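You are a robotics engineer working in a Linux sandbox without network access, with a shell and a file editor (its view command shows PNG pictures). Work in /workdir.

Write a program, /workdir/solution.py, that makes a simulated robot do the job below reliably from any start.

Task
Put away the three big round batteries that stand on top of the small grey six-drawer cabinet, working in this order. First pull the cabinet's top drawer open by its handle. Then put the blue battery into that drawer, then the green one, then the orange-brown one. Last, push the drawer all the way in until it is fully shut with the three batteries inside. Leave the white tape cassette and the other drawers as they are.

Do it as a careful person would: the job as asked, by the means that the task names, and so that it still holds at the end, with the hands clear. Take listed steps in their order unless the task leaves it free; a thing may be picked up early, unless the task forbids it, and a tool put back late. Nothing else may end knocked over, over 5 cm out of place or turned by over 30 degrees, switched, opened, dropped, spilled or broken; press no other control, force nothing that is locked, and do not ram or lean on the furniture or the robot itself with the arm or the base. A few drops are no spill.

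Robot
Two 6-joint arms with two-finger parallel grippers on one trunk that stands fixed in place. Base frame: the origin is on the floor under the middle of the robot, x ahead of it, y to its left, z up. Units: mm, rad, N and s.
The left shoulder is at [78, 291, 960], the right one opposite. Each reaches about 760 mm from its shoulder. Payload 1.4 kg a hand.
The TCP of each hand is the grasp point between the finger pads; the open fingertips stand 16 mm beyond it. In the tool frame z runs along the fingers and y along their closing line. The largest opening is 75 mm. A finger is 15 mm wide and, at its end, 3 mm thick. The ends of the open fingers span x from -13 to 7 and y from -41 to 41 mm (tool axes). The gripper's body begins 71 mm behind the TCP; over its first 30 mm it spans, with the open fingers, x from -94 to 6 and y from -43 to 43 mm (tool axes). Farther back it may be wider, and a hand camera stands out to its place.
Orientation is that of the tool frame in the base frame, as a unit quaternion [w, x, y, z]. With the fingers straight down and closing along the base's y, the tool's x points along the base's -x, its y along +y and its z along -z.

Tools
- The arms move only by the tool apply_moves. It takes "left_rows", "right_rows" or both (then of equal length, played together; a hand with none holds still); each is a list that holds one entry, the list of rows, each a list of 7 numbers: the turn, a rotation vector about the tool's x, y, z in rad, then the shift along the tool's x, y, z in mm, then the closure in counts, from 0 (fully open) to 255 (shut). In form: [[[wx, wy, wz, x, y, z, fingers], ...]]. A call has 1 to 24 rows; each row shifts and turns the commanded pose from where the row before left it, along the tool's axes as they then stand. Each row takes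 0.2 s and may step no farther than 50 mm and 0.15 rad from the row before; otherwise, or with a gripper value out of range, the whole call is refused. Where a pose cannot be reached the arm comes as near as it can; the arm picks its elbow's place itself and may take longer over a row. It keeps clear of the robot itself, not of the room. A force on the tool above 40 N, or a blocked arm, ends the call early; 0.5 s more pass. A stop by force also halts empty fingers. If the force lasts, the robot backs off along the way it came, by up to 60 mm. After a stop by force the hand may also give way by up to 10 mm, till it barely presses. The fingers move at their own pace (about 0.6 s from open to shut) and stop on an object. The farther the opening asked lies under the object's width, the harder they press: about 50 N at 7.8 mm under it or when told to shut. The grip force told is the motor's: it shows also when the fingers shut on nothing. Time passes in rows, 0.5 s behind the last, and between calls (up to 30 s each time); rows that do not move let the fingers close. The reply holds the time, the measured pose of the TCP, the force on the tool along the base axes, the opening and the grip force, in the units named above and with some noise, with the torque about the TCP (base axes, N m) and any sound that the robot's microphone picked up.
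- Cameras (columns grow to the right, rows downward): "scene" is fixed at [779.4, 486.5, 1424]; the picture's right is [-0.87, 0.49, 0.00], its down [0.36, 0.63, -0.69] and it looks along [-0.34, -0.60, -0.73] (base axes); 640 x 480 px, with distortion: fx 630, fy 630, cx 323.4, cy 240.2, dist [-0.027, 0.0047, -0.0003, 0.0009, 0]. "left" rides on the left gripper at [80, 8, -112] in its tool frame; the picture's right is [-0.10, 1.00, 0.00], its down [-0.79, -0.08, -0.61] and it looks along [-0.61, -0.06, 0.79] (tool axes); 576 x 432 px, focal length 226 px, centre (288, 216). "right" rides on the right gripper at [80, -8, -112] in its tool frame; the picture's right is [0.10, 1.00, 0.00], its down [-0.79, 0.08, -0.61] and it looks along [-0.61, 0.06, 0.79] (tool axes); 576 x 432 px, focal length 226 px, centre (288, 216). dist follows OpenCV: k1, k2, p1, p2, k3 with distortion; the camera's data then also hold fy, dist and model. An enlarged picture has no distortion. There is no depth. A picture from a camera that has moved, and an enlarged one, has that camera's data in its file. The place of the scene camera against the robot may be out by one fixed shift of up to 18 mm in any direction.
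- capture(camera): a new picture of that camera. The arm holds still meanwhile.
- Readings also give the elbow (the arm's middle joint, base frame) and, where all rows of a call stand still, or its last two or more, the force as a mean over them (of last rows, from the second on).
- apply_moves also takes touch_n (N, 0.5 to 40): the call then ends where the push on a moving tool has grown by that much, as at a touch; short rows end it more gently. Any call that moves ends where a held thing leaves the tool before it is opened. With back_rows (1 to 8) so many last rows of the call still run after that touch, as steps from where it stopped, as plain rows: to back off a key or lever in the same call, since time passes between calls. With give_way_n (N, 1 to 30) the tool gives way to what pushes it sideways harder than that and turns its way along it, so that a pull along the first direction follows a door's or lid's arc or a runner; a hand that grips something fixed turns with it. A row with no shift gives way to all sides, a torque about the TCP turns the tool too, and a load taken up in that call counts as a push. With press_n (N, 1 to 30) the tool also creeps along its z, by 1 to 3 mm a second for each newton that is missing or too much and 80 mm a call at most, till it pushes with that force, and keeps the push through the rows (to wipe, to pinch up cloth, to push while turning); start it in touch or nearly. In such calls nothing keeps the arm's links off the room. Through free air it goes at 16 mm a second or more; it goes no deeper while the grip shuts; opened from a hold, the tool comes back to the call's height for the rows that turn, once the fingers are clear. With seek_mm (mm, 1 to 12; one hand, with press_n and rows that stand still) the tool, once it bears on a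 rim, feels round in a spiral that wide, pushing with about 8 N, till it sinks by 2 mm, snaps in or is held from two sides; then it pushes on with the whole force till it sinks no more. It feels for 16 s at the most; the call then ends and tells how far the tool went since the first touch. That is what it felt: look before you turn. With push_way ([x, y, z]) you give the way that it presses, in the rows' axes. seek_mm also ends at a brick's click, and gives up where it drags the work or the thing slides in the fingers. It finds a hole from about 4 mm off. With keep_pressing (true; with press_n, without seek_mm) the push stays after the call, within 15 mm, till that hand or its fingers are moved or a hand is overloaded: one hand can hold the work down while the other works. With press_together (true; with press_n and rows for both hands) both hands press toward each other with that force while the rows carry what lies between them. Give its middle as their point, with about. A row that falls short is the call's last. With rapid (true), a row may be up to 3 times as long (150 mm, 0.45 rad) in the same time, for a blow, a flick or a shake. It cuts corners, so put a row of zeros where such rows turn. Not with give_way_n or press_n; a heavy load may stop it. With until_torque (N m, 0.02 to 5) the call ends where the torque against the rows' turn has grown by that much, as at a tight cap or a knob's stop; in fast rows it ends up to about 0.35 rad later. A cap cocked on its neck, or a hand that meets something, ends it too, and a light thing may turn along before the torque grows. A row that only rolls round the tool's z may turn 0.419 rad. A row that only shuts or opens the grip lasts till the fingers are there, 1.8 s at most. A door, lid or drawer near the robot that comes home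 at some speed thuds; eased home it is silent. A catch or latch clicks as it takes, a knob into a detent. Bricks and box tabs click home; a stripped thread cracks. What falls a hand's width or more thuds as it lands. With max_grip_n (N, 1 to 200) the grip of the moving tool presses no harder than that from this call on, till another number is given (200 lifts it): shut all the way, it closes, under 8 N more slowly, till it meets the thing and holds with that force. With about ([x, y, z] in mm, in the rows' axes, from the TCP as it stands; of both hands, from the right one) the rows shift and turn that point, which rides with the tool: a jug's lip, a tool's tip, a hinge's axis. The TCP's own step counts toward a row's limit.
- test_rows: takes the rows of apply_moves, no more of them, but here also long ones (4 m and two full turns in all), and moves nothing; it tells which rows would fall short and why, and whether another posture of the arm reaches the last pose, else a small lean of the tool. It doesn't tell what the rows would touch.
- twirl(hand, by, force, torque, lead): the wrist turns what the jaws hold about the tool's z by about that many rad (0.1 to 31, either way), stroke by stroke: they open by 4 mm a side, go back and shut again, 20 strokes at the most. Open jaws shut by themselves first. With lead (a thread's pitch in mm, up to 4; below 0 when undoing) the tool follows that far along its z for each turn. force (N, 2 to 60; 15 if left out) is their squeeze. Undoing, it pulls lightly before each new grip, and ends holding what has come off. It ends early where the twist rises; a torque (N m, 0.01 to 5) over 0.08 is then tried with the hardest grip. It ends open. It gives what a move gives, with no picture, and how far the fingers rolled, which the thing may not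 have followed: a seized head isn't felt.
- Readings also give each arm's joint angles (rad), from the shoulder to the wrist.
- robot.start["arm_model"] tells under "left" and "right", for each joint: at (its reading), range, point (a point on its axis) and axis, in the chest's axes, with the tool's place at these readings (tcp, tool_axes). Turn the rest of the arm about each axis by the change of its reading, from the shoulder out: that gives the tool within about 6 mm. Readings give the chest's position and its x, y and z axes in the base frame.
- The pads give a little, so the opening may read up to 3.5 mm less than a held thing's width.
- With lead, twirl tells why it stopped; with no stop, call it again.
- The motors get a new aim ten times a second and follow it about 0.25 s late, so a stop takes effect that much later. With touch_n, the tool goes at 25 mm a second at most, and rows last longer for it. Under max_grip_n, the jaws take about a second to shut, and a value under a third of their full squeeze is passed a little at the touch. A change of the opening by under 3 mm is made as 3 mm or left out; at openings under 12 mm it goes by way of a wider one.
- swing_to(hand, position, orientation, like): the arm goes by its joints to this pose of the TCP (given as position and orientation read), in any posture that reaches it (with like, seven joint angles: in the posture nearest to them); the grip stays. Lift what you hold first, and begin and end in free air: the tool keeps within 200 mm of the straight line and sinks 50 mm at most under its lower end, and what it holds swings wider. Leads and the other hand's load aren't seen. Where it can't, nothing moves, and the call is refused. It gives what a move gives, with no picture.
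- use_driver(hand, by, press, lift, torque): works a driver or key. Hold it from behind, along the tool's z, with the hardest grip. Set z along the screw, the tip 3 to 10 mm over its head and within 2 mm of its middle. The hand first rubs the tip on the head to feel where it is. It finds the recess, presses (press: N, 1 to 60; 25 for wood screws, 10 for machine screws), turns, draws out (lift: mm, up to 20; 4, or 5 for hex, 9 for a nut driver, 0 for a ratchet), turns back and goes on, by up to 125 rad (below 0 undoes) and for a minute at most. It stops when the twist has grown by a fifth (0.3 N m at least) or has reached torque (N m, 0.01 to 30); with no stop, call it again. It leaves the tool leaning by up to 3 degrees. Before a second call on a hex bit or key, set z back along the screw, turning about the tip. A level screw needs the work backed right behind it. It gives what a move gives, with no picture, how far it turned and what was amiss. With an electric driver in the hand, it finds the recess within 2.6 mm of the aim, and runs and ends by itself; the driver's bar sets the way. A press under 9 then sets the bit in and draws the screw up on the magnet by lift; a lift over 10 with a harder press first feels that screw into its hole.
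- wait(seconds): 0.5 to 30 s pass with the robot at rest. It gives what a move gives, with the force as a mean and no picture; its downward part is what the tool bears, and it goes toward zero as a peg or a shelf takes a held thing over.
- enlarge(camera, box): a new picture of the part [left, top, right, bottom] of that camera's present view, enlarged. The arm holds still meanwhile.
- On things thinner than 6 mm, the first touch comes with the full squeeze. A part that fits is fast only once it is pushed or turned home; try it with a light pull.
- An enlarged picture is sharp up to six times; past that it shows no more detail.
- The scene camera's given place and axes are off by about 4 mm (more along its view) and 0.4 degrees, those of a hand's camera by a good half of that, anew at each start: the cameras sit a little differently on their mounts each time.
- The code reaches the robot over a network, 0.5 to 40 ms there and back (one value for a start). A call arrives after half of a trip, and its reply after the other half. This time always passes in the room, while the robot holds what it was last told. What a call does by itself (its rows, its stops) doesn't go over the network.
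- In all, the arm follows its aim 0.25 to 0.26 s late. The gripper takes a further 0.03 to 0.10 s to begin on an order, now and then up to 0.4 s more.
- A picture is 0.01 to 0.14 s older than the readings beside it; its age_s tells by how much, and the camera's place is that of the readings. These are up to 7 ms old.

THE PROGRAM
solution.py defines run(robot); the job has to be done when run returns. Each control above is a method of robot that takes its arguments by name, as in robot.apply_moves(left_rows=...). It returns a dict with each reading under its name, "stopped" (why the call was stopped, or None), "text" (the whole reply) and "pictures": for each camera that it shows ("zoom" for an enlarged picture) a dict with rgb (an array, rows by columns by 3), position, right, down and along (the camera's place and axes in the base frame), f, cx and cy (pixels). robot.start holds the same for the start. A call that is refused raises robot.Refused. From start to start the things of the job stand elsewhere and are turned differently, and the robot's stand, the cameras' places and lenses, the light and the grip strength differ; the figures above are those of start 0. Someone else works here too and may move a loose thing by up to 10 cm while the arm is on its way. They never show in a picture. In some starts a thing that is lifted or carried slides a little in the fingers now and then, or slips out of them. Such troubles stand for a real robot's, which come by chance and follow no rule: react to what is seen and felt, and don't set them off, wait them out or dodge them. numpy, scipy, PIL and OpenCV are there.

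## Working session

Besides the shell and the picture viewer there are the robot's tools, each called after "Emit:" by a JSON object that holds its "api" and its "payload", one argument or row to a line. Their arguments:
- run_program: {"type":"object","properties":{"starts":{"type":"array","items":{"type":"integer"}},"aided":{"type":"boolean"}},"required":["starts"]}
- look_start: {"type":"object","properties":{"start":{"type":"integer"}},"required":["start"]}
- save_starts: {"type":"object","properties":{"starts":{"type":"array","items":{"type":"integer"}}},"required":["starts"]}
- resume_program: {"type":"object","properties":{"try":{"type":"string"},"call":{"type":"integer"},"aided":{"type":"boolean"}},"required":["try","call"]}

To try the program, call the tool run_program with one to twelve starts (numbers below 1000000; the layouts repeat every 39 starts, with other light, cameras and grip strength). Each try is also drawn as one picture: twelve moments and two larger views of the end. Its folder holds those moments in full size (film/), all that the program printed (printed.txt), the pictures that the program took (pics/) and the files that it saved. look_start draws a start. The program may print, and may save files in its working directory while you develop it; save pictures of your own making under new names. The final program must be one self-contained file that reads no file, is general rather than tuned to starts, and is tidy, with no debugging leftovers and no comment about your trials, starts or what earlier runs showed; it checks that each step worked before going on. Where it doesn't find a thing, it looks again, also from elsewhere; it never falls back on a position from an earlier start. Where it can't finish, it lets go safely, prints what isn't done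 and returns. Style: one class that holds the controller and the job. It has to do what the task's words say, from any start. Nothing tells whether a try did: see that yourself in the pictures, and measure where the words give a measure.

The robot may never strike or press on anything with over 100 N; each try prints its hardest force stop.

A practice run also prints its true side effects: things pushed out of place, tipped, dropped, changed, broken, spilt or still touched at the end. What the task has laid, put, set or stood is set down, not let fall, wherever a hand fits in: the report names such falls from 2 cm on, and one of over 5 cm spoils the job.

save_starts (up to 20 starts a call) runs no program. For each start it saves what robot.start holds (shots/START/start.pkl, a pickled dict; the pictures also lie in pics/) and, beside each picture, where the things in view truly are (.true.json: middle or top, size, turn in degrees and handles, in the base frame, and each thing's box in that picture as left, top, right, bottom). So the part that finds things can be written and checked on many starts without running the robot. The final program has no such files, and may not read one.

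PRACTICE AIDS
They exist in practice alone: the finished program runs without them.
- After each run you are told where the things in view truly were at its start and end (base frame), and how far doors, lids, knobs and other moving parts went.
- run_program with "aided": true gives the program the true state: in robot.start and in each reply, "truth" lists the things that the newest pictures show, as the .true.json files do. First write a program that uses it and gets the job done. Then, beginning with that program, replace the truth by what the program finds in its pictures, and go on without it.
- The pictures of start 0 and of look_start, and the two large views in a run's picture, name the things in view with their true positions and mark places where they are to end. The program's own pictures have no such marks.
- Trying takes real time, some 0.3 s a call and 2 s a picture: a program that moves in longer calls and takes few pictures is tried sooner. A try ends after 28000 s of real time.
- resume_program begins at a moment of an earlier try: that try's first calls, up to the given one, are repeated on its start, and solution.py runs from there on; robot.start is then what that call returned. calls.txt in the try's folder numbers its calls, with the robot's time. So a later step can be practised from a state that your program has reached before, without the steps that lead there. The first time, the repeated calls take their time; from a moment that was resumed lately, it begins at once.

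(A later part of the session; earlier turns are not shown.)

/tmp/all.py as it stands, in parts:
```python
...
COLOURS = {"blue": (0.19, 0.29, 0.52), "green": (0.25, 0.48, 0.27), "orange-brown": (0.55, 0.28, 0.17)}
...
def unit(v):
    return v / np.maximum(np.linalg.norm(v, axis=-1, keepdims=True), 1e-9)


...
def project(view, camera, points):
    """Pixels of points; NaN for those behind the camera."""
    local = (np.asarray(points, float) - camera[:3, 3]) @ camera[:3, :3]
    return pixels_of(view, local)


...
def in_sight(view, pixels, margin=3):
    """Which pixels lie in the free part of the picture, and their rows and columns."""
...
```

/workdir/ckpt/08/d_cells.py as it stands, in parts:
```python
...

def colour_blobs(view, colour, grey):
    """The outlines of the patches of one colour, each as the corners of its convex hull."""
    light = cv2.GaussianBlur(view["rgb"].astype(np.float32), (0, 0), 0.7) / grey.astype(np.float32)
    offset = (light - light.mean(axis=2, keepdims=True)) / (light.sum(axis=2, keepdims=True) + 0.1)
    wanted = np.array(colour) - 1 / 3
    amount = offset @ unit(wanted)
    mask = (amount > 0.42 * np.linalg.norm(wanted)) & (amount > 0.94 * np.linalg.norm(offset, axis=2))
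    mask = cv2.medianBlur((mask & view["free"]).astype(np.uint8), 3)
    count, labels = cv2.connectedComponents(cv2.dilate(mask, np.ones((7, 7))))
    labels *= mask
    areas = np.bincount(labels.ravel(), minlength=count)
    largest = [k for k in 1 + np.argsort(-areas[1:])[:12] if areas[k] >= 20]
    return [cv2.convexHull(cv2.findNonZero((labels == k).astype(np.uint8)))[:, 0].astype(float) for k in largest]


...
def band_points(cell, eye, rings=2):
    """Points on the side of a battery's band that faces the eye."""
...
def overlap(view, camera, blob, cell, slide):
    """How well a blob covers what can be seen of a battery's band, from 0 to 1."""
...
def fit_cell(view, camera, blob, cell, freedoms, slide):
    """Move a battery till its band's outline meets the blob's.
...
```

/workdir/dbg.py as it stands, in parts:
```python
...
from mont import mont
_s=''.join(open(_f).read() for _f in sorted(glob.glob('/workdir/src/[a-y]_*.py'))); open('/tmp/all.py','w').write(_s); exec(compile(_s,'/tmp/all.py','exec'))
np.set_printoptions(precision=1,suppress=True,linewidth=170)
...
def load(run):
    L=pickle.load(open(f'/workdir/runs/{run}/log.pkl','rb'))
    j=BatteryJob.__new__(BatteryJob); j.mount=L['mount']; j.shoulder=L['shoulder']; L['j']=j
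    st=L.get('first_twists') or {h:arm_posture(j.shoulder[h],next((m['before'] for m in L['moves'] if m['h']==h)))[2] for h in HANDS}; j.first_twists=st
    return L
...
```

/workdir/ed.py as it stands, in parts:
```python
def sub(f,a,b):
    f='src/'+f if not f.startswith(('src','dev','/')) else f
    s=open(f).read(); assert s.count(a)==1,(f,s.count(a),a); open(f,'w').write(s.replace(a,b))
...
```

```bash
cd /workdir && cat > /tmp/e.py <<'EOF'
import sys; sys.path.insert(0,'/workdir')
from ed import *
sub('d_cells.py','''def colour_blobs(view, colour, grey):
    """The outlines of the patches of one colour, each as the corners of its convex hull."""
''','''def colour_blobs(view, colour, grey, expected=None):
    """The outlines of the patches of one colour, each as the corners of its convex hull.
    Given pixels where it is expected, only the very hue that shows there counts."""
''')
sub('d_cells.py','''    mask = cv2.medianBlur(''','''    if expected is not None:
        ok, row, col = in_sight(view, expected)
        hues = offset[row, col][ok & mask[row, col]]
        if len(hues) > 30:
            mask &= offset @ unit(np.median(hues, axis=0)) > PURITY * np.linalg.norm(offset, axis=2)
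    mask = cv2.medianBlur(''')
EOF
python3 /tmp/e.py; cat > t9.py <<'EOF'
from dbg import *
import dbg
H=pickle.load(open('/tmp/held.pkl','rb'))
def desc(c): return np.r_[c[:3,3],np.degrees(np.arctan2(c[0,2],-c[2,2]))]
def fit(h,p):
    v,m,c=h['view'],h['mount'],h['cell']; dbg.PURITY=p
    ex=None if p is None else project(v,m,band_points(c,m[:3,3],9))
    for b in colour_blobs(v,COLOURS[h['name']],h['grey'],ex)[:1]:
        f=fit_cell(v,m,b,c,np.diag([6,1.5,6,0,.15,0])[[0,1,2,4]],None); return desc(f),overlap(v,m,b,f,None),b
    return desc(c),0,None
R={p:[fit(h,p) for h in H] for p in (None,0.975,0.985,0.992)}
for p in R:
    d=np.array([r[0]-q[0] for r,q in zip(R[p],R[None])]); o=np.array([r[1] for r in R[p]])
    print(p,np.median(d,0).round(2),np.percentile(abs(d),90,axis=0).round(2),(np.percentile(o,[1,5,20,50])*100).round())
for i,h in enumerate(H):
    if R[None][i][1]<0.9 or np.abs(R[None][i][0]-R[0.985][i][0]).max()>2.5:
        print(i,h['run'],h['n'],h['name'][0],desc(h['cell']),*[f"| {R[p][i][0]-desc(h['cell'])} {R[p][i][1]:.2f}" for p in (None,0.985,0.992)])
pickle.dump(R,open('/tmp/heldR.pkl','wb'))
EOF
python3 t9.py
```

```text
None [0. 0. 0. 0.] [0. 0. 0. 0.] [ 0. 35. 92. 95.]
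0.975 [0. 0. 0. 0.] [0.1 0.  0.1 0.1] [ 0. 36. 92. 95.]
0.985 [0. 0. 0. 0.] [0.1 0.1 0.3 0.4] [ 0. 36. 92. 95.]
0.992 [-0.  0.  0.  0.] [0.3 0.1 0.6 0.6] [ 0. 36. 92. 95.]
8 040_start25 323 g [ 21.1   0.   16.2 -70.1] | [-3.9 -5.2  0.9 13.7] 0.88 | [-3.9 -5.2  0.7 13.9] 0.88 | [-3.9 -5.2  0.7 13.9] 0.88
14 040_start25 395 o [  7.2  -3.1   4.4 -48.6] | [ 4.2 -1.6 -6.2 -4.1] 0.91 | [ 0.1 -0.1 -0.3  0.4] 0.96 | [ 0.1 -0.1 -0.3  0.4] 0.96
15 040_start25 399 o [ 11.4  -4.7  -1.8 -52.7] | [ 3.  -1.2  0.9  6. ] 0.79 | [-3.4  1.5  3.8  5.3] 0.97 | [-3.6  1.5  4.4  5.4] 0.97
46 040_start35 162 b [ 18.2   0.   10.  -69.9] | [-5.8 -1.7  5.5 20.2] 0.68 | [-5.8 -1.6  5.5 20. ] 0.67 | [-5.8 -1.6  5.5 20. ] 0.67
50 040_start35 206 g [  1.3   2.2   5.  -38.5] | [16.9  2.8  6.7  7. ] 0.89 | [16.9  2.9  6.8  7.2] 0.89 | [16.9  2.9  7.   7.3] 0.89
53 040_start35 244 b [  5.1   3.    4.5 -42.9] | [0. 0. 0. 0.] 0.00 | [0. 0. 0. 0.] 0.00 | [0. 0. 0. 0.] 0.00
59 040_start37 139 b [ -0.1  -1.8   5.  -26.5] | [ 22.7   7.6  -9.8 -13. ] 0.07 | [ 22.7   7.6  -9.8 -13. ] 0.07 | [ 22.7   7.6  -9.8 -13. ] 0.07
65 041_start25 144 b [  5.6  -3.2   3.7 -38.2] | [-1.1 -0.1 -0.6 -0.3] 0.00 | [-1.1 -0.1 -0.6 -0.3] 0.00 | [-1.1 -0.1 -0.6 -0.3] 0.00
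88 041_start49 170 o [  6.1  -1.    5.7 -38.5] | [ 19.7  11.5 -15.7 -18.8] 0.72 | [ 0.2  0.1 -0.9  0.4] 0.94 | [ 0.2  0.  -0.7  0.4] 0.94
125 048_start79 195 o [  7.    0.    5.8 -44.1] | [ 5.   1.8 -1.8 -4.6] 0.89 | [2.8 0.1 1.7 3.4] 0.95 | [2.8 0.1 1.7 3.4] 0.95
150 049_start47 113 g [  0.9   0.    4.1 -37.5] | [-6.9  1.9 -1.2  1.6] 0.88 | [-6.9  1.9 -1.2  1.5] 0.89 | [-6.9  1.9 -1.2  1.5] 0.89
198 049_start56 130 o [  4.3   0.6   4.8 -38.6] | [ 12.4  -4.6 -20.2 -22.1] 0.77 | [ 1.1  0.1 -2.7  0. ] 0.93 | [ 1.   0.2 -2.7  0.2] 0.93
210 051_start59 154 o [  4.7   1.5   4.7 -32.4] | [ 10.   -7.7 -10.4 -30.5] 0.80 | [ 0.1 -0.  -0.2  0.2] 0.93 | [ 0.1 -0.  -0.2  0.2] 0.93
217 051_start60 115 b [ 6.2 -0.   6.6 51.9] | [ 0.6  0.1  0.7 -0.8] 0.79 | [ 0.6  0.1  0.7 -0.8] 0.79 | [ 0.6  0.1  0.7 -0.8] 0.79
218 051_start60 119 b [ 6.2 -0.   6.6 51.9] | [ 0.6  0.1  0.3 -0.2] 0.79 | [ 0.6  0.1  0.3 -0.2] 0.79 | [ 0.6  0.1  0.3 -0.1] 0.78
219 051_start60 177 b [ 3.  -0.   6.4 35.8] | [0. 0. 0. 0.] 0.00 | [0. 0. 0. 0.] 0.00 | [0. 0. 0. 0.] 0.00
220 051_start60 181 b [ 3.  -0.   6.4 35.8] | [0. 0. 0. 0.] 0.00 | [0. 0. 0. 0.] 0.00 | [0. 0. 0. 0.] 0.00
239 053_start63 101 g [  5.1  -1.1   5.3 -44.3] | [ 0.1 -0.  -0.4 -0. ] 0.90 | [ 0.1 -0.  -0.4 -0. ] 0.90 | [ 0.1 -0.  -0.4  0.1] 0.90
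240 053_start63 133 o [ -3.2  -0.    3.9 -24.2] | [-0.3 -0.9  0.1 -1.6] 0.88 | [-0.3 -0.9  0.1 -1.6] 0.88 | [-0.3 -0.9  0.1 -1.6] 0.88
241 053_start63 137 b [ -3.5  -0.9   4.  -25.8] | [20.4  0.7  4.5 -5.2] 0.16 | [20.4  0.7  4.5 -5.2] 0.16 | [20.4  0.7  4.5 -5.2] 0.16
247 053_start64 135 o [  6.7   0.5   5.1 -38.6] | [ 23.1  -8.6 -26.  -18.4] 0.62 | [ 0.1  0.  -0.4  0.2] 0.95 | [ 0.1  0.  -0.4  0.2] 0.95
258 053_start66 162 o [ -1.2   0.    4.7 -31.5] | [ 0.   0.8 -0.7 -1.4] 0.90 | [ 0.   0.8 -0.7 -1.4] 0.90 | [ 0.   0.8 -0.7 -1.4] 0.90
291 053_start71 139 o [  6.6  -1.    3.3 -57.8] | [-0.1  0.2  0.4  0.2] 0.84 | [ 0.5  0.1 -1.6  1. ] 0.95 | [ 0.5  0.1 -1.6  1. ] 0.95
312 054_start114 175 g [  1.2   0.    4.8 -57.5] | [-3.1  2.7  6.5 12. ] 0.83 | [-3.1  2.7  6.4 11.9] 0.83 | [-3.3  2.7  6.4 12.7] 0.83
317 054_start114 219 o [  2.6   0.6   4.7 -43.8] | [ 11.6   6.9 -16.5 -21.5] 0.80 | [ 0.3  0.1 -0.7  0.1] 0.93 | [ 0.2  0.1 -0.3  0.1] 0.93
318 054_start114 223 o [  2.6   0.6   4.7 -43.8] | [ 0. -0.  0.  0.] 0.32 | [ 0. -0.  0.  0.] 0.32 | [ 0. -0.  0.  0.] 0.32
324 054_start116 127 b [ 18.1  -0.4   4.1 -63.4] | [0. 0. 0. 0.] 0.00 | [0. 0. 0. 0.] 0.00 | [0. 0. 0. 0.] 0.00
327 054_start116 160 o [  5.3   0.    3.4 -32.7] | [-1.3 -0.1 -0.  -5.2] 0.89 | [-1.3 -0.1 -0.  -5.2] 0.89 | [-1.3 -0.1 -0.  -5.4] 0.89
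336 054_start118 227 o [  6.9  -0.5   5.1 -48.6] | [0. 0. 0. 0.] 0.20 | [0. 0. 0. 0.] 0.20 | [0. 0. 0. 0.] 0.20
339 054_start133 81 b [  8.1   0.7   3.  -57.5] | [0. 0. 0. 0.] 0.00 | [0. 0. 0. 0.] 0.00 | [0. 0. 0. 0.] 0.00
342 054_start133 156 g [  7.6   0.8   3.9 -57.5] | [-0.3  0.   0.1 -0.1] 0.10 | [-0.3  0.   0.1 -0.1] 0.10 | [-0.3  0.   0.1 -0.1] 0.10
348 054_start133 309 o [  0.    0.9   3.  -20.5] | [-14.6  -0.5  -8.1   1.2] 0.44 | [-14.6  -0.5  -8.1   1.2] 0.44 | [-14.6  -0.5  -8.1   1.2] 0.44
351 054_start75 69 b [  7.4  -0.6   5.  -53.7] | [-1.4  0.  -0.6 -0.4] 0.17 | [-1.4  0.  -0.6 -0.4] 0.17 | [-1.4  0.  -0.6 -0.4] 0.17
357 054_start75 177 g [  6.    0.3   4.5 -53.8] | [-1.3  0.  -0.5 -0.5] 0.37 | [-0.9  0.  -0.4 -0.4] 0.36 | [-1.3  0.  -0.5 -0.5] 0.36
360 054_start75 211 b [  5.6   0.6   1.8 -38.9] | [0. 0. 0. 0.] 0.00 | [0. 0. 0. 0.] 0.00 | [0. 0. 0. 0.] 0.00
363 054_start76 74 b [  7.6  -3.5   5.3 -49.5] | [-1.4 -0.  -0.6 -0.4] 0.36 | [-1.4 -0.  -0.6 -0.4] 0.36 | [-1.4 -0.  -0.6 -0.4] 0.36
366 054_start76 109 g [  8.6   1.    2.6 -39.7] | [-17.4  -0.4 -10.8  -4.8] 0.38 | [-17.4  -0.4 -10.8  -4.8] 0.38 | [-17.4  -0.4 -10.8  -4.8] 0.38
369 054_start76 142 b [  6.5  -3.6   5.  -27.8] | [-38.7  -2.  -32.5  -3.7] 0.00 | [-38.7  -2.  -32.5  -3.7] 0.00 | [-38.7  -2.  -32.5  -3.7] 0.00
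375 054_start77 136 b [ 22.4  -0.8   5.  -66.8] | [0. 0. 0. 0.] 0.00 | [0. 0. 0. 0.] 0.00 | [0. 0. 0. 0.] 0.00
378 054_start77 173 o [  5.6   1.1   4.3 -33.2] | [-1.1 -0.3 -1.5 -2.8] 0.88 | [-1.1 -0.3 -1.5 -2.8] 0.88 | [-1.1 -0.3 -1.5 -2.8] 0.88
381 054_start84 69 b [  6.6  -0.3   4.1 -49.5] | [-15.8   0.1  -9.1  -5.7] 0.47 | [-15.8   0.1  -9.1  -5.7] 0.47 | [-15.8   0.1  -9.1  -5.7] 0.47
384 054_start84 209 b [  5.3  -1.1   2.4 -56.6] | [0. 0. 0. 0.] 0.00 | [0. 0. 0. 0.] 0.00 | [0. 0. 0. 0.] 0.00
390 054_start88 95 b [ 22.9   2.7  -3.3 -65. ] | [0. 0. 0. 0.] 0.00 | [0. 0. 0. 0.] 0.00 | [0. 0. 0. 0.] 0.00
393 054_start88 211 g [  7.3   2.5   1.7 -56.5] | [ -5.6  -0.3  -5.2 -82.7] 0.01 | [ -5.6  -0.3  -5.2 -82.7] 0.01 | [ -5.6  -0.3  -5.2 -82.7] 0.01
395 054_start88 244 o [  0.6   2.9   4.7 -44.1] | [ 12.3   7.5 -12.6 -17.5] 0.75 | [ 0.4  0.1 -1.1 -0. ] 0.92 | [ 0.3  0.1 -0.8 -0.1] 0.92
396 054_start88 248 o [  0.6   2.9   4.7 -44.1] | [-12.    0.1  -6.7  -5.1] 0.57 | [-12.    0.1  -6.7  -5.1] 0.57 | [-12.    0.1  -6.7  -5.1] 0.57
399 054_start89 74 b [  9.8  -0.3   4.4 -55.5] | [-1.2  0.  -0.5 -0.3] 0.04 | [-1.2  0.  -0.5 -0.3] 0.04 | [-1.2  0.  -0.5 -0.3] 0.04
402 054_start89 108 g [  4.7  -1.3   4.1 -43.9] | [-18.8  -0.1 -12.5  -8.3] 0.39 | [-18.8  -0.1 -12.5  -8.3] 0.39 | [-18.8  -0.1 -12.5  -8.3] 0.39
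412 055_start89 182 g [  6.2  -1.2   4.7 -44.2] | [-19.2  -0.1 -12.5  -8.5] 0.35 | [-19.2  -0.1 -12.5  -8.5] 0.35 | [-19.2  -0.1 -12.5  -8.5] 0.35
433 056_start50 188 b [  7.4   0.5   2.7 -57.1] | [0. 0. 0. 0.] 0.00 | [0. 0. 0. 0.] 0.00 | [0. 0. 0. 0.] 0.00
438 056_start50 285 o [ 23.8  -1.1   7.  -67.4] | [ 10.1  -3.2 -15.7 -39.8] 0.84 | [ 0.1 -0.  -0.5  0.7] 0.96 | [ 0.1 -0.  -0.5  0.7] 0.96
439 056_start50 289 o [  34.    -4.7   -8.9 -105.6] | [  0.2   1.9 -17.8  14.6] 0.62 | [-8.   2.9 14.2 11.4] 0.89 | [-8.2  2.9 16.4 10.1] 0.89
440 056_start50 292 o [  34.    -4.7   -8.9 -105.6] | [  4.6  -1.5 -11.8  -2. ] 0.47 | [-8.9  3.  17.6 11.8] 0.91 | [-8.9  3.  17.8 11.9] 0.91
441 056_start50 296 o [  34.    -4.7   -8.9 -105.6] | [-1.   0.5 -2.5  7.5] 0.30 | [-8.6  3.  16.9 11.2] 0.90 | [-8.7  3.  17.5 10.9] 0.90
442 056_start50 300 b [  34.    -4.7   -8.9 -105.6] | [ 23.2  -7.4 -67.  -56.6] 0.00 | [ 23.2  -7.4 -67.  -56.6] 0.00 | [ 23.2  -7.4 -67.  -56.6] 0.00
443 056_start50 304 b [  34.    -4.7   -8.9 -105.6] | [0. 0. 0. 0.] 0.00 | [0. 0. 0. 0.] 0.00 | [0. 0. 0. 0.] 0.00
```

```bash
cd /workdir; ls; wc -l src/*
```

```text
__pycache__
build.sh
chk.py
chk2.py
ckpt
dbg.py
devwrap.py
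e1.py
e2.py
ed.py
g1.py
g2.py
jb.py
kin.py
lib0.py
lib1.py
m1.py
m10.py
m2.py
m3.py
m4.py
m5.py
m6.py
m7.py
m8.py
m9.py
mont.py
pics
runs
shots
solution.py
src
start0
summ.py
t1.py
t10.py
t11.py
t12.py
t13.py
t14.py
t2.py
t3.py
t4.py
t5.py
t6.py
t7.py
t8.py
t9.py
tr.sh
v
x1.py
x10.py
x2.py
x3.py
x4.py
x5.py
x6.py
x7.py
x8.py
x9.py
xlib.py
  126 src/a_base.py
   50 src/b_view.py
  198 src/c_cab.py
  181 src/d_cells.py
   91 src/e_arm.py
  332 src/f_ctl.py
  320 src/g_plan.py
  455 src/h_job.py
 1753 total
```

```bash
cd /workdir; cat src/a_base.py src/b_view.py
```

```text
"""Put three batteries away in the top drawer of the small grey cabinet."""
import collections
import contextlib
import functools
import itertools
import re
from types import SimpleNamespace

import cv2
import numpy as np
from scipy.ndimage import gaussian_filter1d
from scipy.optimize import least_squares
from scipy.spatial.transform import Rotation

X, Y, Z = np.eye(3)
HANDS = ("left", "right")

# The cabinet's frame (mm): origin on the floor under the middle of its front, x into it, z up.
HALF_WIDTH, DEPTH, TOP = 140.0, 400.0, 620.0
SEAM_Y = 118.0
DRAWER_TOP, DRAWER_PITCH = 600.0, 96.0
PANEL = 15.0
INNER_Y, WALL_TOP, FLOOR = 100.0, 574.0, 516.0
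HANDLE_OUT, HANDLE_Z, BAR = 40.0, 552.0, 13.0

# The batteries, in the order of the task, with the shares of red, green and blue in their bands.
COLOURS = {"blue": (0.19, 0.29, 0.52), "green": (0.25, 0.48, 0.27), "orange-brown": (0.55, 0.28, 0.17)}
CELL_RADIUS, CELL_LENGTH = 16.5, 60.0
BAND_RADIUS, BAND_HALF, BAND_MIDDLE = 16.8, 19.3, 36.7
CELL_MIDDLE = (CELL_LENGTH / 2 - BAND_MIDDLE) * Z
CASSETTE_LABEL, CASSETTE_RADIUS, CASSETTE_HEIGHT = (0.46, 0.43, 0.11), 52.0, 20.0

# The arms (mm): links, the TCP from the wrist's centre, the hand camera's housing.
SHOULDER_OUT, UPPER_ARM, FOREARM, WRIST_LINK, FOREARM_BEND = 20.0, 264.0, 252.24, 74.0, 0.2402
FULL_STRETCH = UPPER_ARM + FOREARM
TCP_FROM_WRIST = np.array([44.0, 0.0, 166.4])
CAMERA_HOUSING = np.array([87.0, 0.0, -121.0])
FULL_OPENING, FINGER_END = 75.0, 16.0
SHOULDER, WRIST = 1, 3
FRICTION_LAG = np.array([0.003, 0.011, 0.006, 0.006, 0.007, 0.006])


# ------------------------------------------------------------------ poses

def turn(rotvec):
    rotvec = np.asarray(rotvec, float)
    return Rotation.from_rotvec(rotvec.reshape(-1, 3)).as_matrix().reshape(rotvec.shape + (3,))


def turn_about(axis, angle):
    return turn(np.asarray(angle, float)[..., None] * axis)


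def rotvec_of(matrix):
    return Rotation.from_matrix(matrix).as_rotvec()


def unit(v):
    return v / np.maximum(np.linalg.norm(v, axis=-1, keepdims=True), 1e-9)


def grid(*values):
    """All combinations of the values, one to a row."""
    return np.array(list(itertools.product(*values)), float)


def best_of(plans):
    return max(filter(None, plans), key=lambda plan: plan.merit, default=None)


def pose(position, axes):
    position, axes = np.asarray(position, float), np.asarray(axes, float)
    out = np.zeros(np.broadcast_shapes(position.shape[:-1], axes.shape[:-2]) + (4, 4))
    out[..., :3, :3], out[..., :3, 3], out[..., 3, 3] = axes, position, 1
    return out


def inverse(frame):
    return pose(-frame[:3, :3].T @ frame[:3, 3], frame[:3, :3].T)


def carry(frame, points):
    """Points given in `frame`, in the frame that `frame` is given in."""
    return np.asarray(points, float) @ frame[:3, :3].T + frame[:3, 3]


def nudged(frame, shift, rotvec=(0, 0, 0)):
    """`frame` shifted, and turned about its own origin, along the outer axes."""
    return pose(frame[..., :3, 3] + shift, turn(rotvec) @ frame[..., :3, :3])


def difference(frame, other):
    """The shift and the turn that take `other` to `frame`."""
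    return np.r_[frame[:3, 3] - other[:3, 3], rotvec_of(frame[:3, :3] @ other[:3, :3].T)]


def is_near(frame, other, distance, angle=np.inf):
    change = difference(frame, other)
    return np.linalg.norm(change[:3]) < distance and np.linalg.norm(change[3:]) < angle


def halfway(frame, other):
    return nudged(frame, *np.split(difference(other, frame) / 2, 2))


def aim(heading, tilt):
    """Tool axes with the fingers raised from straight down toward a heading, closing level."""
    return turn_about(Z, heading) @ turn_about(Y, np.pi - np.asarray(tilt))


def pointed(axes, wanted):
    """Axes turned the least that brings their z onto a direction."""
    return turn(unit(np.cross(axes[:, 2], wanted)) * np.arccos(np.clip(axes[:, 2] @ wanted, -1, 1))) @ axes


def along_path(corners, step, angle=0.12):
    """Poses at even steps along straight legs, without the first corner."""
    poses = []
    for a, b in zip(corners, corners[1:]):
        change = difference(b, a)
        count = int(np.ceil(max(np.linalg.norm(change[:3]) / step, np.linalg.norm(change[3:]) / angle, 1)))
        part = np.arange(1, count + 1)[:, None] / count
        poses.append(nudged(a, part * change[:3], part * change[3:]))
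    return np.concatenate(poses)


# ------------------------------------------------------------------ pictures

def make_view(picture, name="scene"):
    """A picture freed of distortion, with its pinhole camera."""
    rgb, f = np.asarray(picture["rgb"], np.uint8), float(picture["f"])
    centre = np.array([picture["cx"], picture["cy"]]) - 0.5
    if picture.get("dist") is not None and np.any(picture["dist"]):
        ideal = np.array([[f, 0, centre[0]], [0, f, centre[1]], [0, 0, 1]])
        real = ideal.copy()
        real[1, 1] = picture.get("fy", f)
        rgb = cv2.undistort(rgb, real, np.asarray(picture["dist"], float), None, ideal)
    axes = np.array([picture["right"], picture["down"], picture["along"]], float).T
    log = np.log(rgb.astype(np.float32) + 12)
    return {"name": name, "rgb": rgb, "f": f, "centre": centre,
            "camera": pose(picture["position"], Rotation.from_matrix(axes).as_matrix()),
            "tone": np.dstack([log.mean(axis=2), log[..., 0] - log[..., 2]]),
            "free": np.ones(rgb.shape[:2], bool)}


def project(view, camera, points):
    """Pixels of points; NaN for those behind the camera."""
    local = (np.asarray(points, float) - camera[:3, 3]) @ camera[:3, :3]
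    return pixels_of(view, local)


def pixels_of(view, local):
    depth = np.where(local[..., 2:] > 15, local[..., 2:], np.nan)
    return view["centre"] + view["f"] * local[..., :2] / depth


def ray(view, camera, pixel):
    flat = (np.asarray(pixel, float) - view["centre"]) / view["f"]
    return unit(np.concatenate([flat, np.ones_like(flat[..., :1])], -1) @ camera[:3, :3].T)


def in_sight(view, pixels, margin=3):
    """Which pixels lie in the free part of the picture, and their rows and columns."""
    height, width = view["free"].shape
    col, row = np.moveaxis(np.nan_to_num(pixels, nan=-1e3), -1, 0)
    inside = (col > margin) & (col < width - 1 - margin) & (row > margin) & (row < height - 1 - margin)
    col, row = (np.where(inside, v + 0.5, 0).astype(int) for v in (col, row))
    return inside & view["free"][row, col], row, col


def sample(image, pixels):
    flat = np.nan_to_num(pixels).astype(np.float32).reshape(len(pixels), -1, 2)
    values = cv2.remap(image, flat, None, cv2.INTER_LINEAR, borderMode=cv2.BORDER_REPLICATE)
    return values.reshape(pixels.shape[:-1] + image.shape[2:])
```

```bash
cd /workdir; cat src/d_cells.py src/e_arm.py
```

```text
# ------------------------------------------------------------------ seeing the batteries
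# A battery is a pose: the origin in the middle of its coloured band, z along its axis, away from its white end.

DIRECTIONS = np.array([[np.cos(a), np.sin(a)] for a in np.arange(32) * np.pi / 16])


def grey_of(view, camera=None):
    """The colour that grey has in this picture: that of the cabinet's top, else of the whole."""
    pixels = view["rgb"][view["free"]][::7]
    if camera is not None:
        spots = grid(np.arange(10, DEPTH, 12), np.arange(-130, 131, 12), [TOP])
        ok, row, col = in_sight(view, project(view, camera, spots))
        if ok.sum() > 150:
            pixels = view["rgb"][row[ok], col[ok]]
    shares = np.median(pixels / (pixels.sum(axis=1, keepdims=True) + 1.0), axis=0)
    return shares / shares.mean() * max(np.median(pixels), 60)


def colour_blobs(view, colour, grey, expected=None):
    """The outlines of the patches of one colour, each as the corners of its convex hull.
    Given pixels where it is expected, only the very hue that shows there counts."""
    light = cv2.GaussianBlur(view["rgb"].astype(np.float32), (0, 0), 0.7) / grey.astype(np.float32)
    offset = (light - light.mean(axis=2, keepdims=True)) / (light.sum(axis=2, keepdims=True) + 0.1)
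    wanted = np.array(colour) - 1 / 3
    amount = offset @ unit(wanted)
    mask = (amount > 0.42 * np.linalg.norm(wanted)) & (amount > 0.94 * np.linalg.norm(offset, axis=2))
    if expected is not None:
        ok, row, col = in_sight(view, expected)
        hues = offset[row, col][ok & mask[row, col]]
        if len(hues) > 30:
            mask &= offset @ unit(np.median(hues, axis=0)) > PURITY * np.linalg.norm(offset, axis=2)
    mask = cv2.medianBlur((mask & view["free"]).astype(np.uint8), 3)
    count, labels = cv2.connectedComponents(cv2.dilate(mask, np.ones((7, 7))))
    labels *= mask
    areas = np.bincount(labels.ravel(), minlength=count)
    largest = [k for k in 1 + np.argsort(-areas[1:])[:12] if areas[k] >= 20]
    return [cv2.convexHull(cv2.findNonZero((labels == k).astype(np.uint8)))[:, 0].astype(float) for k in largest]


def blob_spot(view, camera, blob, height):
    """Where the middle of a blob lies if it is at that height, and its area there in mm2."""
    way = ray(view, camera, (blob.min(0) + blob.max(0)) / 2)
    distance = (height - camera[2, 3]) / way[2] if abs(way[2]) > 0.02 else -1
    if distance < 30:
        return np.full(3, np.inf), 0.0
    slant = way @ camera[:3, 2]
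    area = cv2.contourArea(blob.astype(np.float32)) * (distance / view["f"]) ** 2 * slant ** 3
    return camera[:3, 3] + distance * way, area


def band_points(cell, eye, rings=2):
    """Points on the side of a battery's band that faces the eye."""
    local = (eye - cell[:3, 3]) @ cell[:3, :3]
    spread = np.arccos(min(BAND_RADIUS / max(np.hypot(*local[:2]), 1e-6), 0.999))
    angles = np.arctan2(local[1], local[0]) + np.linspace(-spread, spread, 21)
    ring = BAND_RADIUS * np.c_[np.cos(angles), np.sin(angles), 0 * angles]
    return carry(cell, np.concatenate([ring + z * Z for z in np.linspace(-BAND_HALF, BAND_HALF, rings)]))


def overlap(view, camera, blob, cell, slide):
    """How well a blob covers what can be seen of a battery's band, from 0 to 1."""
    points = band_points(cell, camera[:3, 3], rings=9)
    pixels = project(view, camera, points)
    seen = in_sight(view, pixels, 0)[0] & ~hidden(camera[:3, 3], points, slide)
    if seen.mean() < 0.15:
        return 0.0
    model, blob = cv2.convexHull(pixels[seen].astype(np.float32)), cv2.convexHull(blob.astype(np.float32))
    shared = cv2.intersectConvexConvex(model, blob)[0]
    return min(shared / (cv2.contourArea(model) + cv2.contourArea(blob) - shared + 1e-6), 1.0)


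def fit_cell(view, camera, blob, cell, freedoms, slide):
    """Move a battery till its band's outline meets the blob's.

    Each row of `freedoms` is a shift and a turn by which the battery may well be off."""
    eye = camera[:3, 3]
    outline = (blob @ DIRECTIONS.T).max(0) + 0.9
    clear = in_sight(view, blob[(blob @ DIRECTIONS.T).argmax(0)] + 3 * DIRECTIONS, 0)[0]

    def moved(amounts):
        change = amounts @ freedoms
        return nudged(cell, change[:3], change[3:])

    def extents(points):
        return np.nan_to_num(project(view, camera, points) @ DIRECTIONS.T, nan=-1e3)

    def misfit(amounts, weights):
        return np.r_[(extents(band_points(moved(amounts), eye)).max(0) - outline) * weights, amounts]

    amounts = np.zeros(len(freedoms))
    for scale in (50.0, 3.0, 1.5):
        points = band_points(moved(amounts), eye)
        reached = extents(points)
        extremes = points[reached.argmax(0)]
        use = clear & in_sight(view, project(view, camera, extremes), 0)[0] & ~hidden(eye, extremes, slide)
        weights = 0.35 * use / np.hypot(1, (reached.max(0) - outline) / scale)
        amounts = least_squares(misfit, amounts, args=(weights,), max_nfev=8).x
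    return moved(amounts)


def is_standing(cell):
    return abs(cell[2, 2]) > 0.7


def white_end_back(cell, sightings, known):
    """A lying battery, turned round if its pictures (view, camera, weight) and what is known of its axis
    put the bright, white end ahead."""
    ends = cell[:3, 3] + CELL_RADIUS * Z + np.outer([1, -1], np.arange(23, 35, 2))[..., None] * cell[:3, 2]
    ahead = -0.7 * known @ cell[:3, 2]
    for view, camera, weight in sightings:
        front, back = sample(view["tone"], project(view, camera, ends))[..., 0].mean(1)
        ahead += weight * np.clip(front - back, -0.5, 0.5)
    return cell @ pose(np.zeros(3), turn(np.pi * X)) if ahead > 0 else cell


def width_across(tool, cell):
    """How wide a battery is between a tool's fingers."""
    slant = min(abs(tool[:3, 1] @ cell[:3, 2]), 1)
    return CELL_LENGTH * slant + 2 * CELL_RADIUS * np.sqrt(1 - slant ** 2)


def as_held(tool, cell):
    """A battery's pose in a tool once the fingers have shut on it, centring it and squaring it up."""
    held = inverse(tool) @ cell
    axes = pointed(held[:3, :3], unit(held[:3, 2] * (Y if abs(held[1, 2]) > 0.7 else X + Z)))
    return pose(held[:3, 3] * (X + Z) - axes @ CELL_MIDDLE * Y, axes)


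def held_width(held):
    return width_across(np.eye(4), held)


def in_drawer(cell):
    return cell[2, 3] < DRAWER_TOP


def rest_height(standing):
    """The height of the band's middle over what a battery rests on."""
    return BAND_MIDDLE if standing else CELL_RADIUS


def over(level, spot, slide, margin):
    """Whether a spot lies over the cabinet's top or over the open part of the drawer."""
    low, high, half = (0, DEPTH, HALF_WIDTH) if level == TOP else (PANEL - slide, 60, INNER_Y)
    return ((spot[..., 0] > low - margin) & (spot[..., 0] < high + margin)
            & (np.abs(spot[..., 1]) < half + margin))


def cell_guesses(view, camera, blobs, slide):
    """Batteries at rest that could explain the blobs."""
    guesses = []
    for blob, level in itertools.product(blobs, (TOP, FLOOR) if slide > 50 else (TOP,)):
        for standing in (True, False):
            spot, area = blob_spot(view, camera, blob, level + rest_height(standing))
            if not (150 < area < 3000 and over(level, spot, slide, 40)):
                continue
            freedoms = np.diag([30, 30, 1.5, 0, 0, 0.6])[[0, 1, 2] if standing else [0, 1, 2, 5]]
            fits = [fit_cell(view, camera, blob, pose(spot, axes), freedoms, slide)
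                    for axes in ([np.eye(3)] if standing else aim(np.radians([0, 45, 90, 135]), np.pi / 2))]
            match, cell = max(((overlap(view, camera, blob, c, slide), c) for c in fits), key=lambda m: m[0])
            if match > 0.55 and over(level, cell[:3, 3], slide, 3):
                guesses.append(cell)
                if match > 0.92:
                    break
    return guesses


def batteries_spot(views):
    """Roughly where the batteries stand in the base frame: the best group of patches of their colours and size."""
    found = []
    for view, (name, colour) in itertools.product(views, COLOURS.items()):
        for blob in colour_blobs(view, colour, grey_of(view)):
            spot, area = blob_spot(view, view["camera"], blob, TOP + BAND_MIDDLE)
            if 400 < area < 1800 and spot[0] > 200 and np.hypot(*spot[:2]) < 1100:
                found.append(((view["name"], name), spot))
    groups = [{key: other for key, other in sorted(found, key=lambda f: -np.linalg.norm(f[1] - spot))
               if np.linalg.norm(other - spot) < 260} for _, spot in found]
    group = max(groups, key=len, default={})
    return np.mean(list(group.values()), axis=0) if len(group) >= 2 else None


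# ------------------------------------------------------------------ the arm and the gripper

def arm_posture(shoulder, tools):
    """For tool poses in the base frame: the six joint angles, the stretch, and each joint's twist at the TCP."""
    position, axes = tools[..., :3, 3], tools[..., :3, :3]
    wrist = position - axes @ TCP_FROM_WRIST
    out = wrist - shoulder
    heading = np.arctan2(out[..., 1], out[..., 0])
    plane = turn_about(Z, heading)
    local = np.swapaxes(plane, -1, -2) @ axes
    pitch = np.arctan2(local[..., 0, 2], local[..., 2, 2]) % (2 * np.pi)
    ahead = np.hypot(out[..., 0], out[..., 1]) - SHOULDER_OUT - WRIST_LINK * np.sin(pitch)
    up = out[..., 2] - WRIST_LINK * np.cos(pitch)
    stretch = np.hypot(ahead, up)
    bend = np.arccos(np.clip((stretch ** 2 - UPPER_ARM ** 2 - FOREARM ** 2) / (2 * UPPER_ARM * FOREARM), -1, 1))
    lift = np.arctan2(ahead, up) - np.arctan2(FOREARM * np.sin(bend), UPPER_ARM + FOREARM * np.cos(bend))
    elbow = bend + FOREARM_BEND
    angles = np.stack([heading, lift, elbow, pitch - lift - elbow, np.arcsin(np.clip(-local[..., 1, 2], -1, 1)),
                       np.arctan2(local[..., 1, 0], local[..., 1, 1])], -1)

    def in_plane(angle):
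        return np.sin(angle)[..., None] * plane[..., 0] + np.cos(angle)[..., None] * Z

    upper = shoulder + SHOULDER_OUT * plane[..., 0]
    joints = [(shoulder, plane[..., 2]), (upper, plane[..., 1]), (upper + UPPER_ARM * in_plane(lift), plane[..., 1]),
              (wrist - WRIST_LINK * in_plane(pitch), plane[..., 1]), (wrist, in_plane(pitch + np.pi / 2)),
              (wrist, axes[..., 2])]
    twists = [np.concatenate([np.cross(axis, position - point), axis], -1) for point, axis in joints]
    return angles, stretch, np.stack(twists, -1)


def finger_points(opening):
    """Points on the two fingers, in the tool's frame."""
    points = []
    for z, back, thickness in ((16, -11, 3.5), (5, -18, 6.5), (-6, -27, 10), (-17, -36, 14), (-28, -45, 20),
                               (-40, -64, 28.5), (-58, -94, 28.5)):
        for x in np.linspace(7, back, 2 + (-back) // 24):
            points += [(x, opening / 2, z), (x, opening / 2 + thickness, z)]
    return np.array(points), np.array(points) * [1, -1, 1]


def gripper_balls(hand, opening):
    """Balls (x, y, z, radius) that make up the gripper with its camera, in the tool's frame."""
    housing = CAMERA_HOUSING + (8 if hand == "left" else -8) * Y
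    corners = housing + grid((-12, 12), (-12, 12), (-12, 12)) @ turn_about(Y, -0.66).T
    points = np.concatenate([*finger_points(opening), corners])
    balls = [np.c_[points, np.zeros(len(points))], [[*housing, 13]],
             grid((-2, -44, -86), np.arange(-50, 51, 20), [-68], [9]),
             grid(np.arange(0, 71, 17), [housing[1]], [-118], [8]),
             grid([-44], [0], (-100, -130, -166, -200), [33]), [[-112, 0, -166, 44]]]
    return np.concatenate(balls)


def cell_balls(cell):
    """Balls that outline a battery: along its middle, and points round both rims."""
    ring = CELL_RADIUS * np.c_[DIRECTIONS[::4], np.zeros(8)]
    low, high = -BAND_MIDDLE, CELL_LENGTH - BAND_MIDDLE
    points = np.concatenate([ring + low * Z, ring + high * Z, [(low + CELL_RADIUS) * Z, (high - CELL_RADIUS) * Z]])
    return np.c_[carry(cell, points), np.r_[np.zeros(16), CELL_RADIUS, CELL_RADIUS]]


def clearance(tools, balls, boxes, cylinders):
    """For each tool pose, the least gap between the balls and the boxes and cylinders (pose, radius, low, high)."""
    tools = tools.astype(np.float32)
    points = balls[:, :3].astype(np.float32) @ np.swapaxes(tools[..., :3, :3], -1, -2) + tools[..., None, :3, 3]

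    def gap(outside):
        return np.sqrt(sum(np.maximum(d, 0) ** 2 for d in outside)) + np.minimum(np.maximum.reduce(outside), 0)

    least = np.full(points.shape[:-1], 1e3, np.float32)
    for low, high in np.asarray(boxes, np.float32):
        outside = [np.maximum(low[i] - points[..., i], points[..., i] - high[i]) for i in range(3)]
        least = np.minimum(least, gap(outside))
    for frame, radius, low, high in cylinders:
        x, y, z = np.moveaxis((points - frame[:3, 3].astype(np.float32)) @ frame[:3, :3].astype(np.float32), -1, 0)
        least = np.minimum(least, gap([np.hypot(x, y) - radius, np.maximum(low - z, z - high)]))
    return (least - balls[:, 3]).min(-1)


def hide_gripper(view, mount, opening, border=4.0):
    """Take the gripper out of the free part of a hand camera's picture; `mount` is the camera in the tool's frame."""
    covered = np.zeros(view["free"].shape, np.uint8)
    for finger in finger_points(opening):
        for z0, z1 in itertools.pairwise(np.unique(finger[:, 2])):
            part = finger[(finger[:, 2] == z0) | (finger[:, 2] == z1)]
            cv2.fillConvexPoly(covered, cv2.convexHull(project(view, mount, part).astype(np.int32)), 1)
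    body = grid((-94, 8), (-60, 60), (-57, -125))
    cv2.fillConvexPoly(covered, cv2.convexHull(project(view, mount, body).astype(np.int32)), 1)
    view["free"] &= cv2.distanceTransform(1 - covered, cv2.DIST_L2, 3) > border * view["f"] / 140
```

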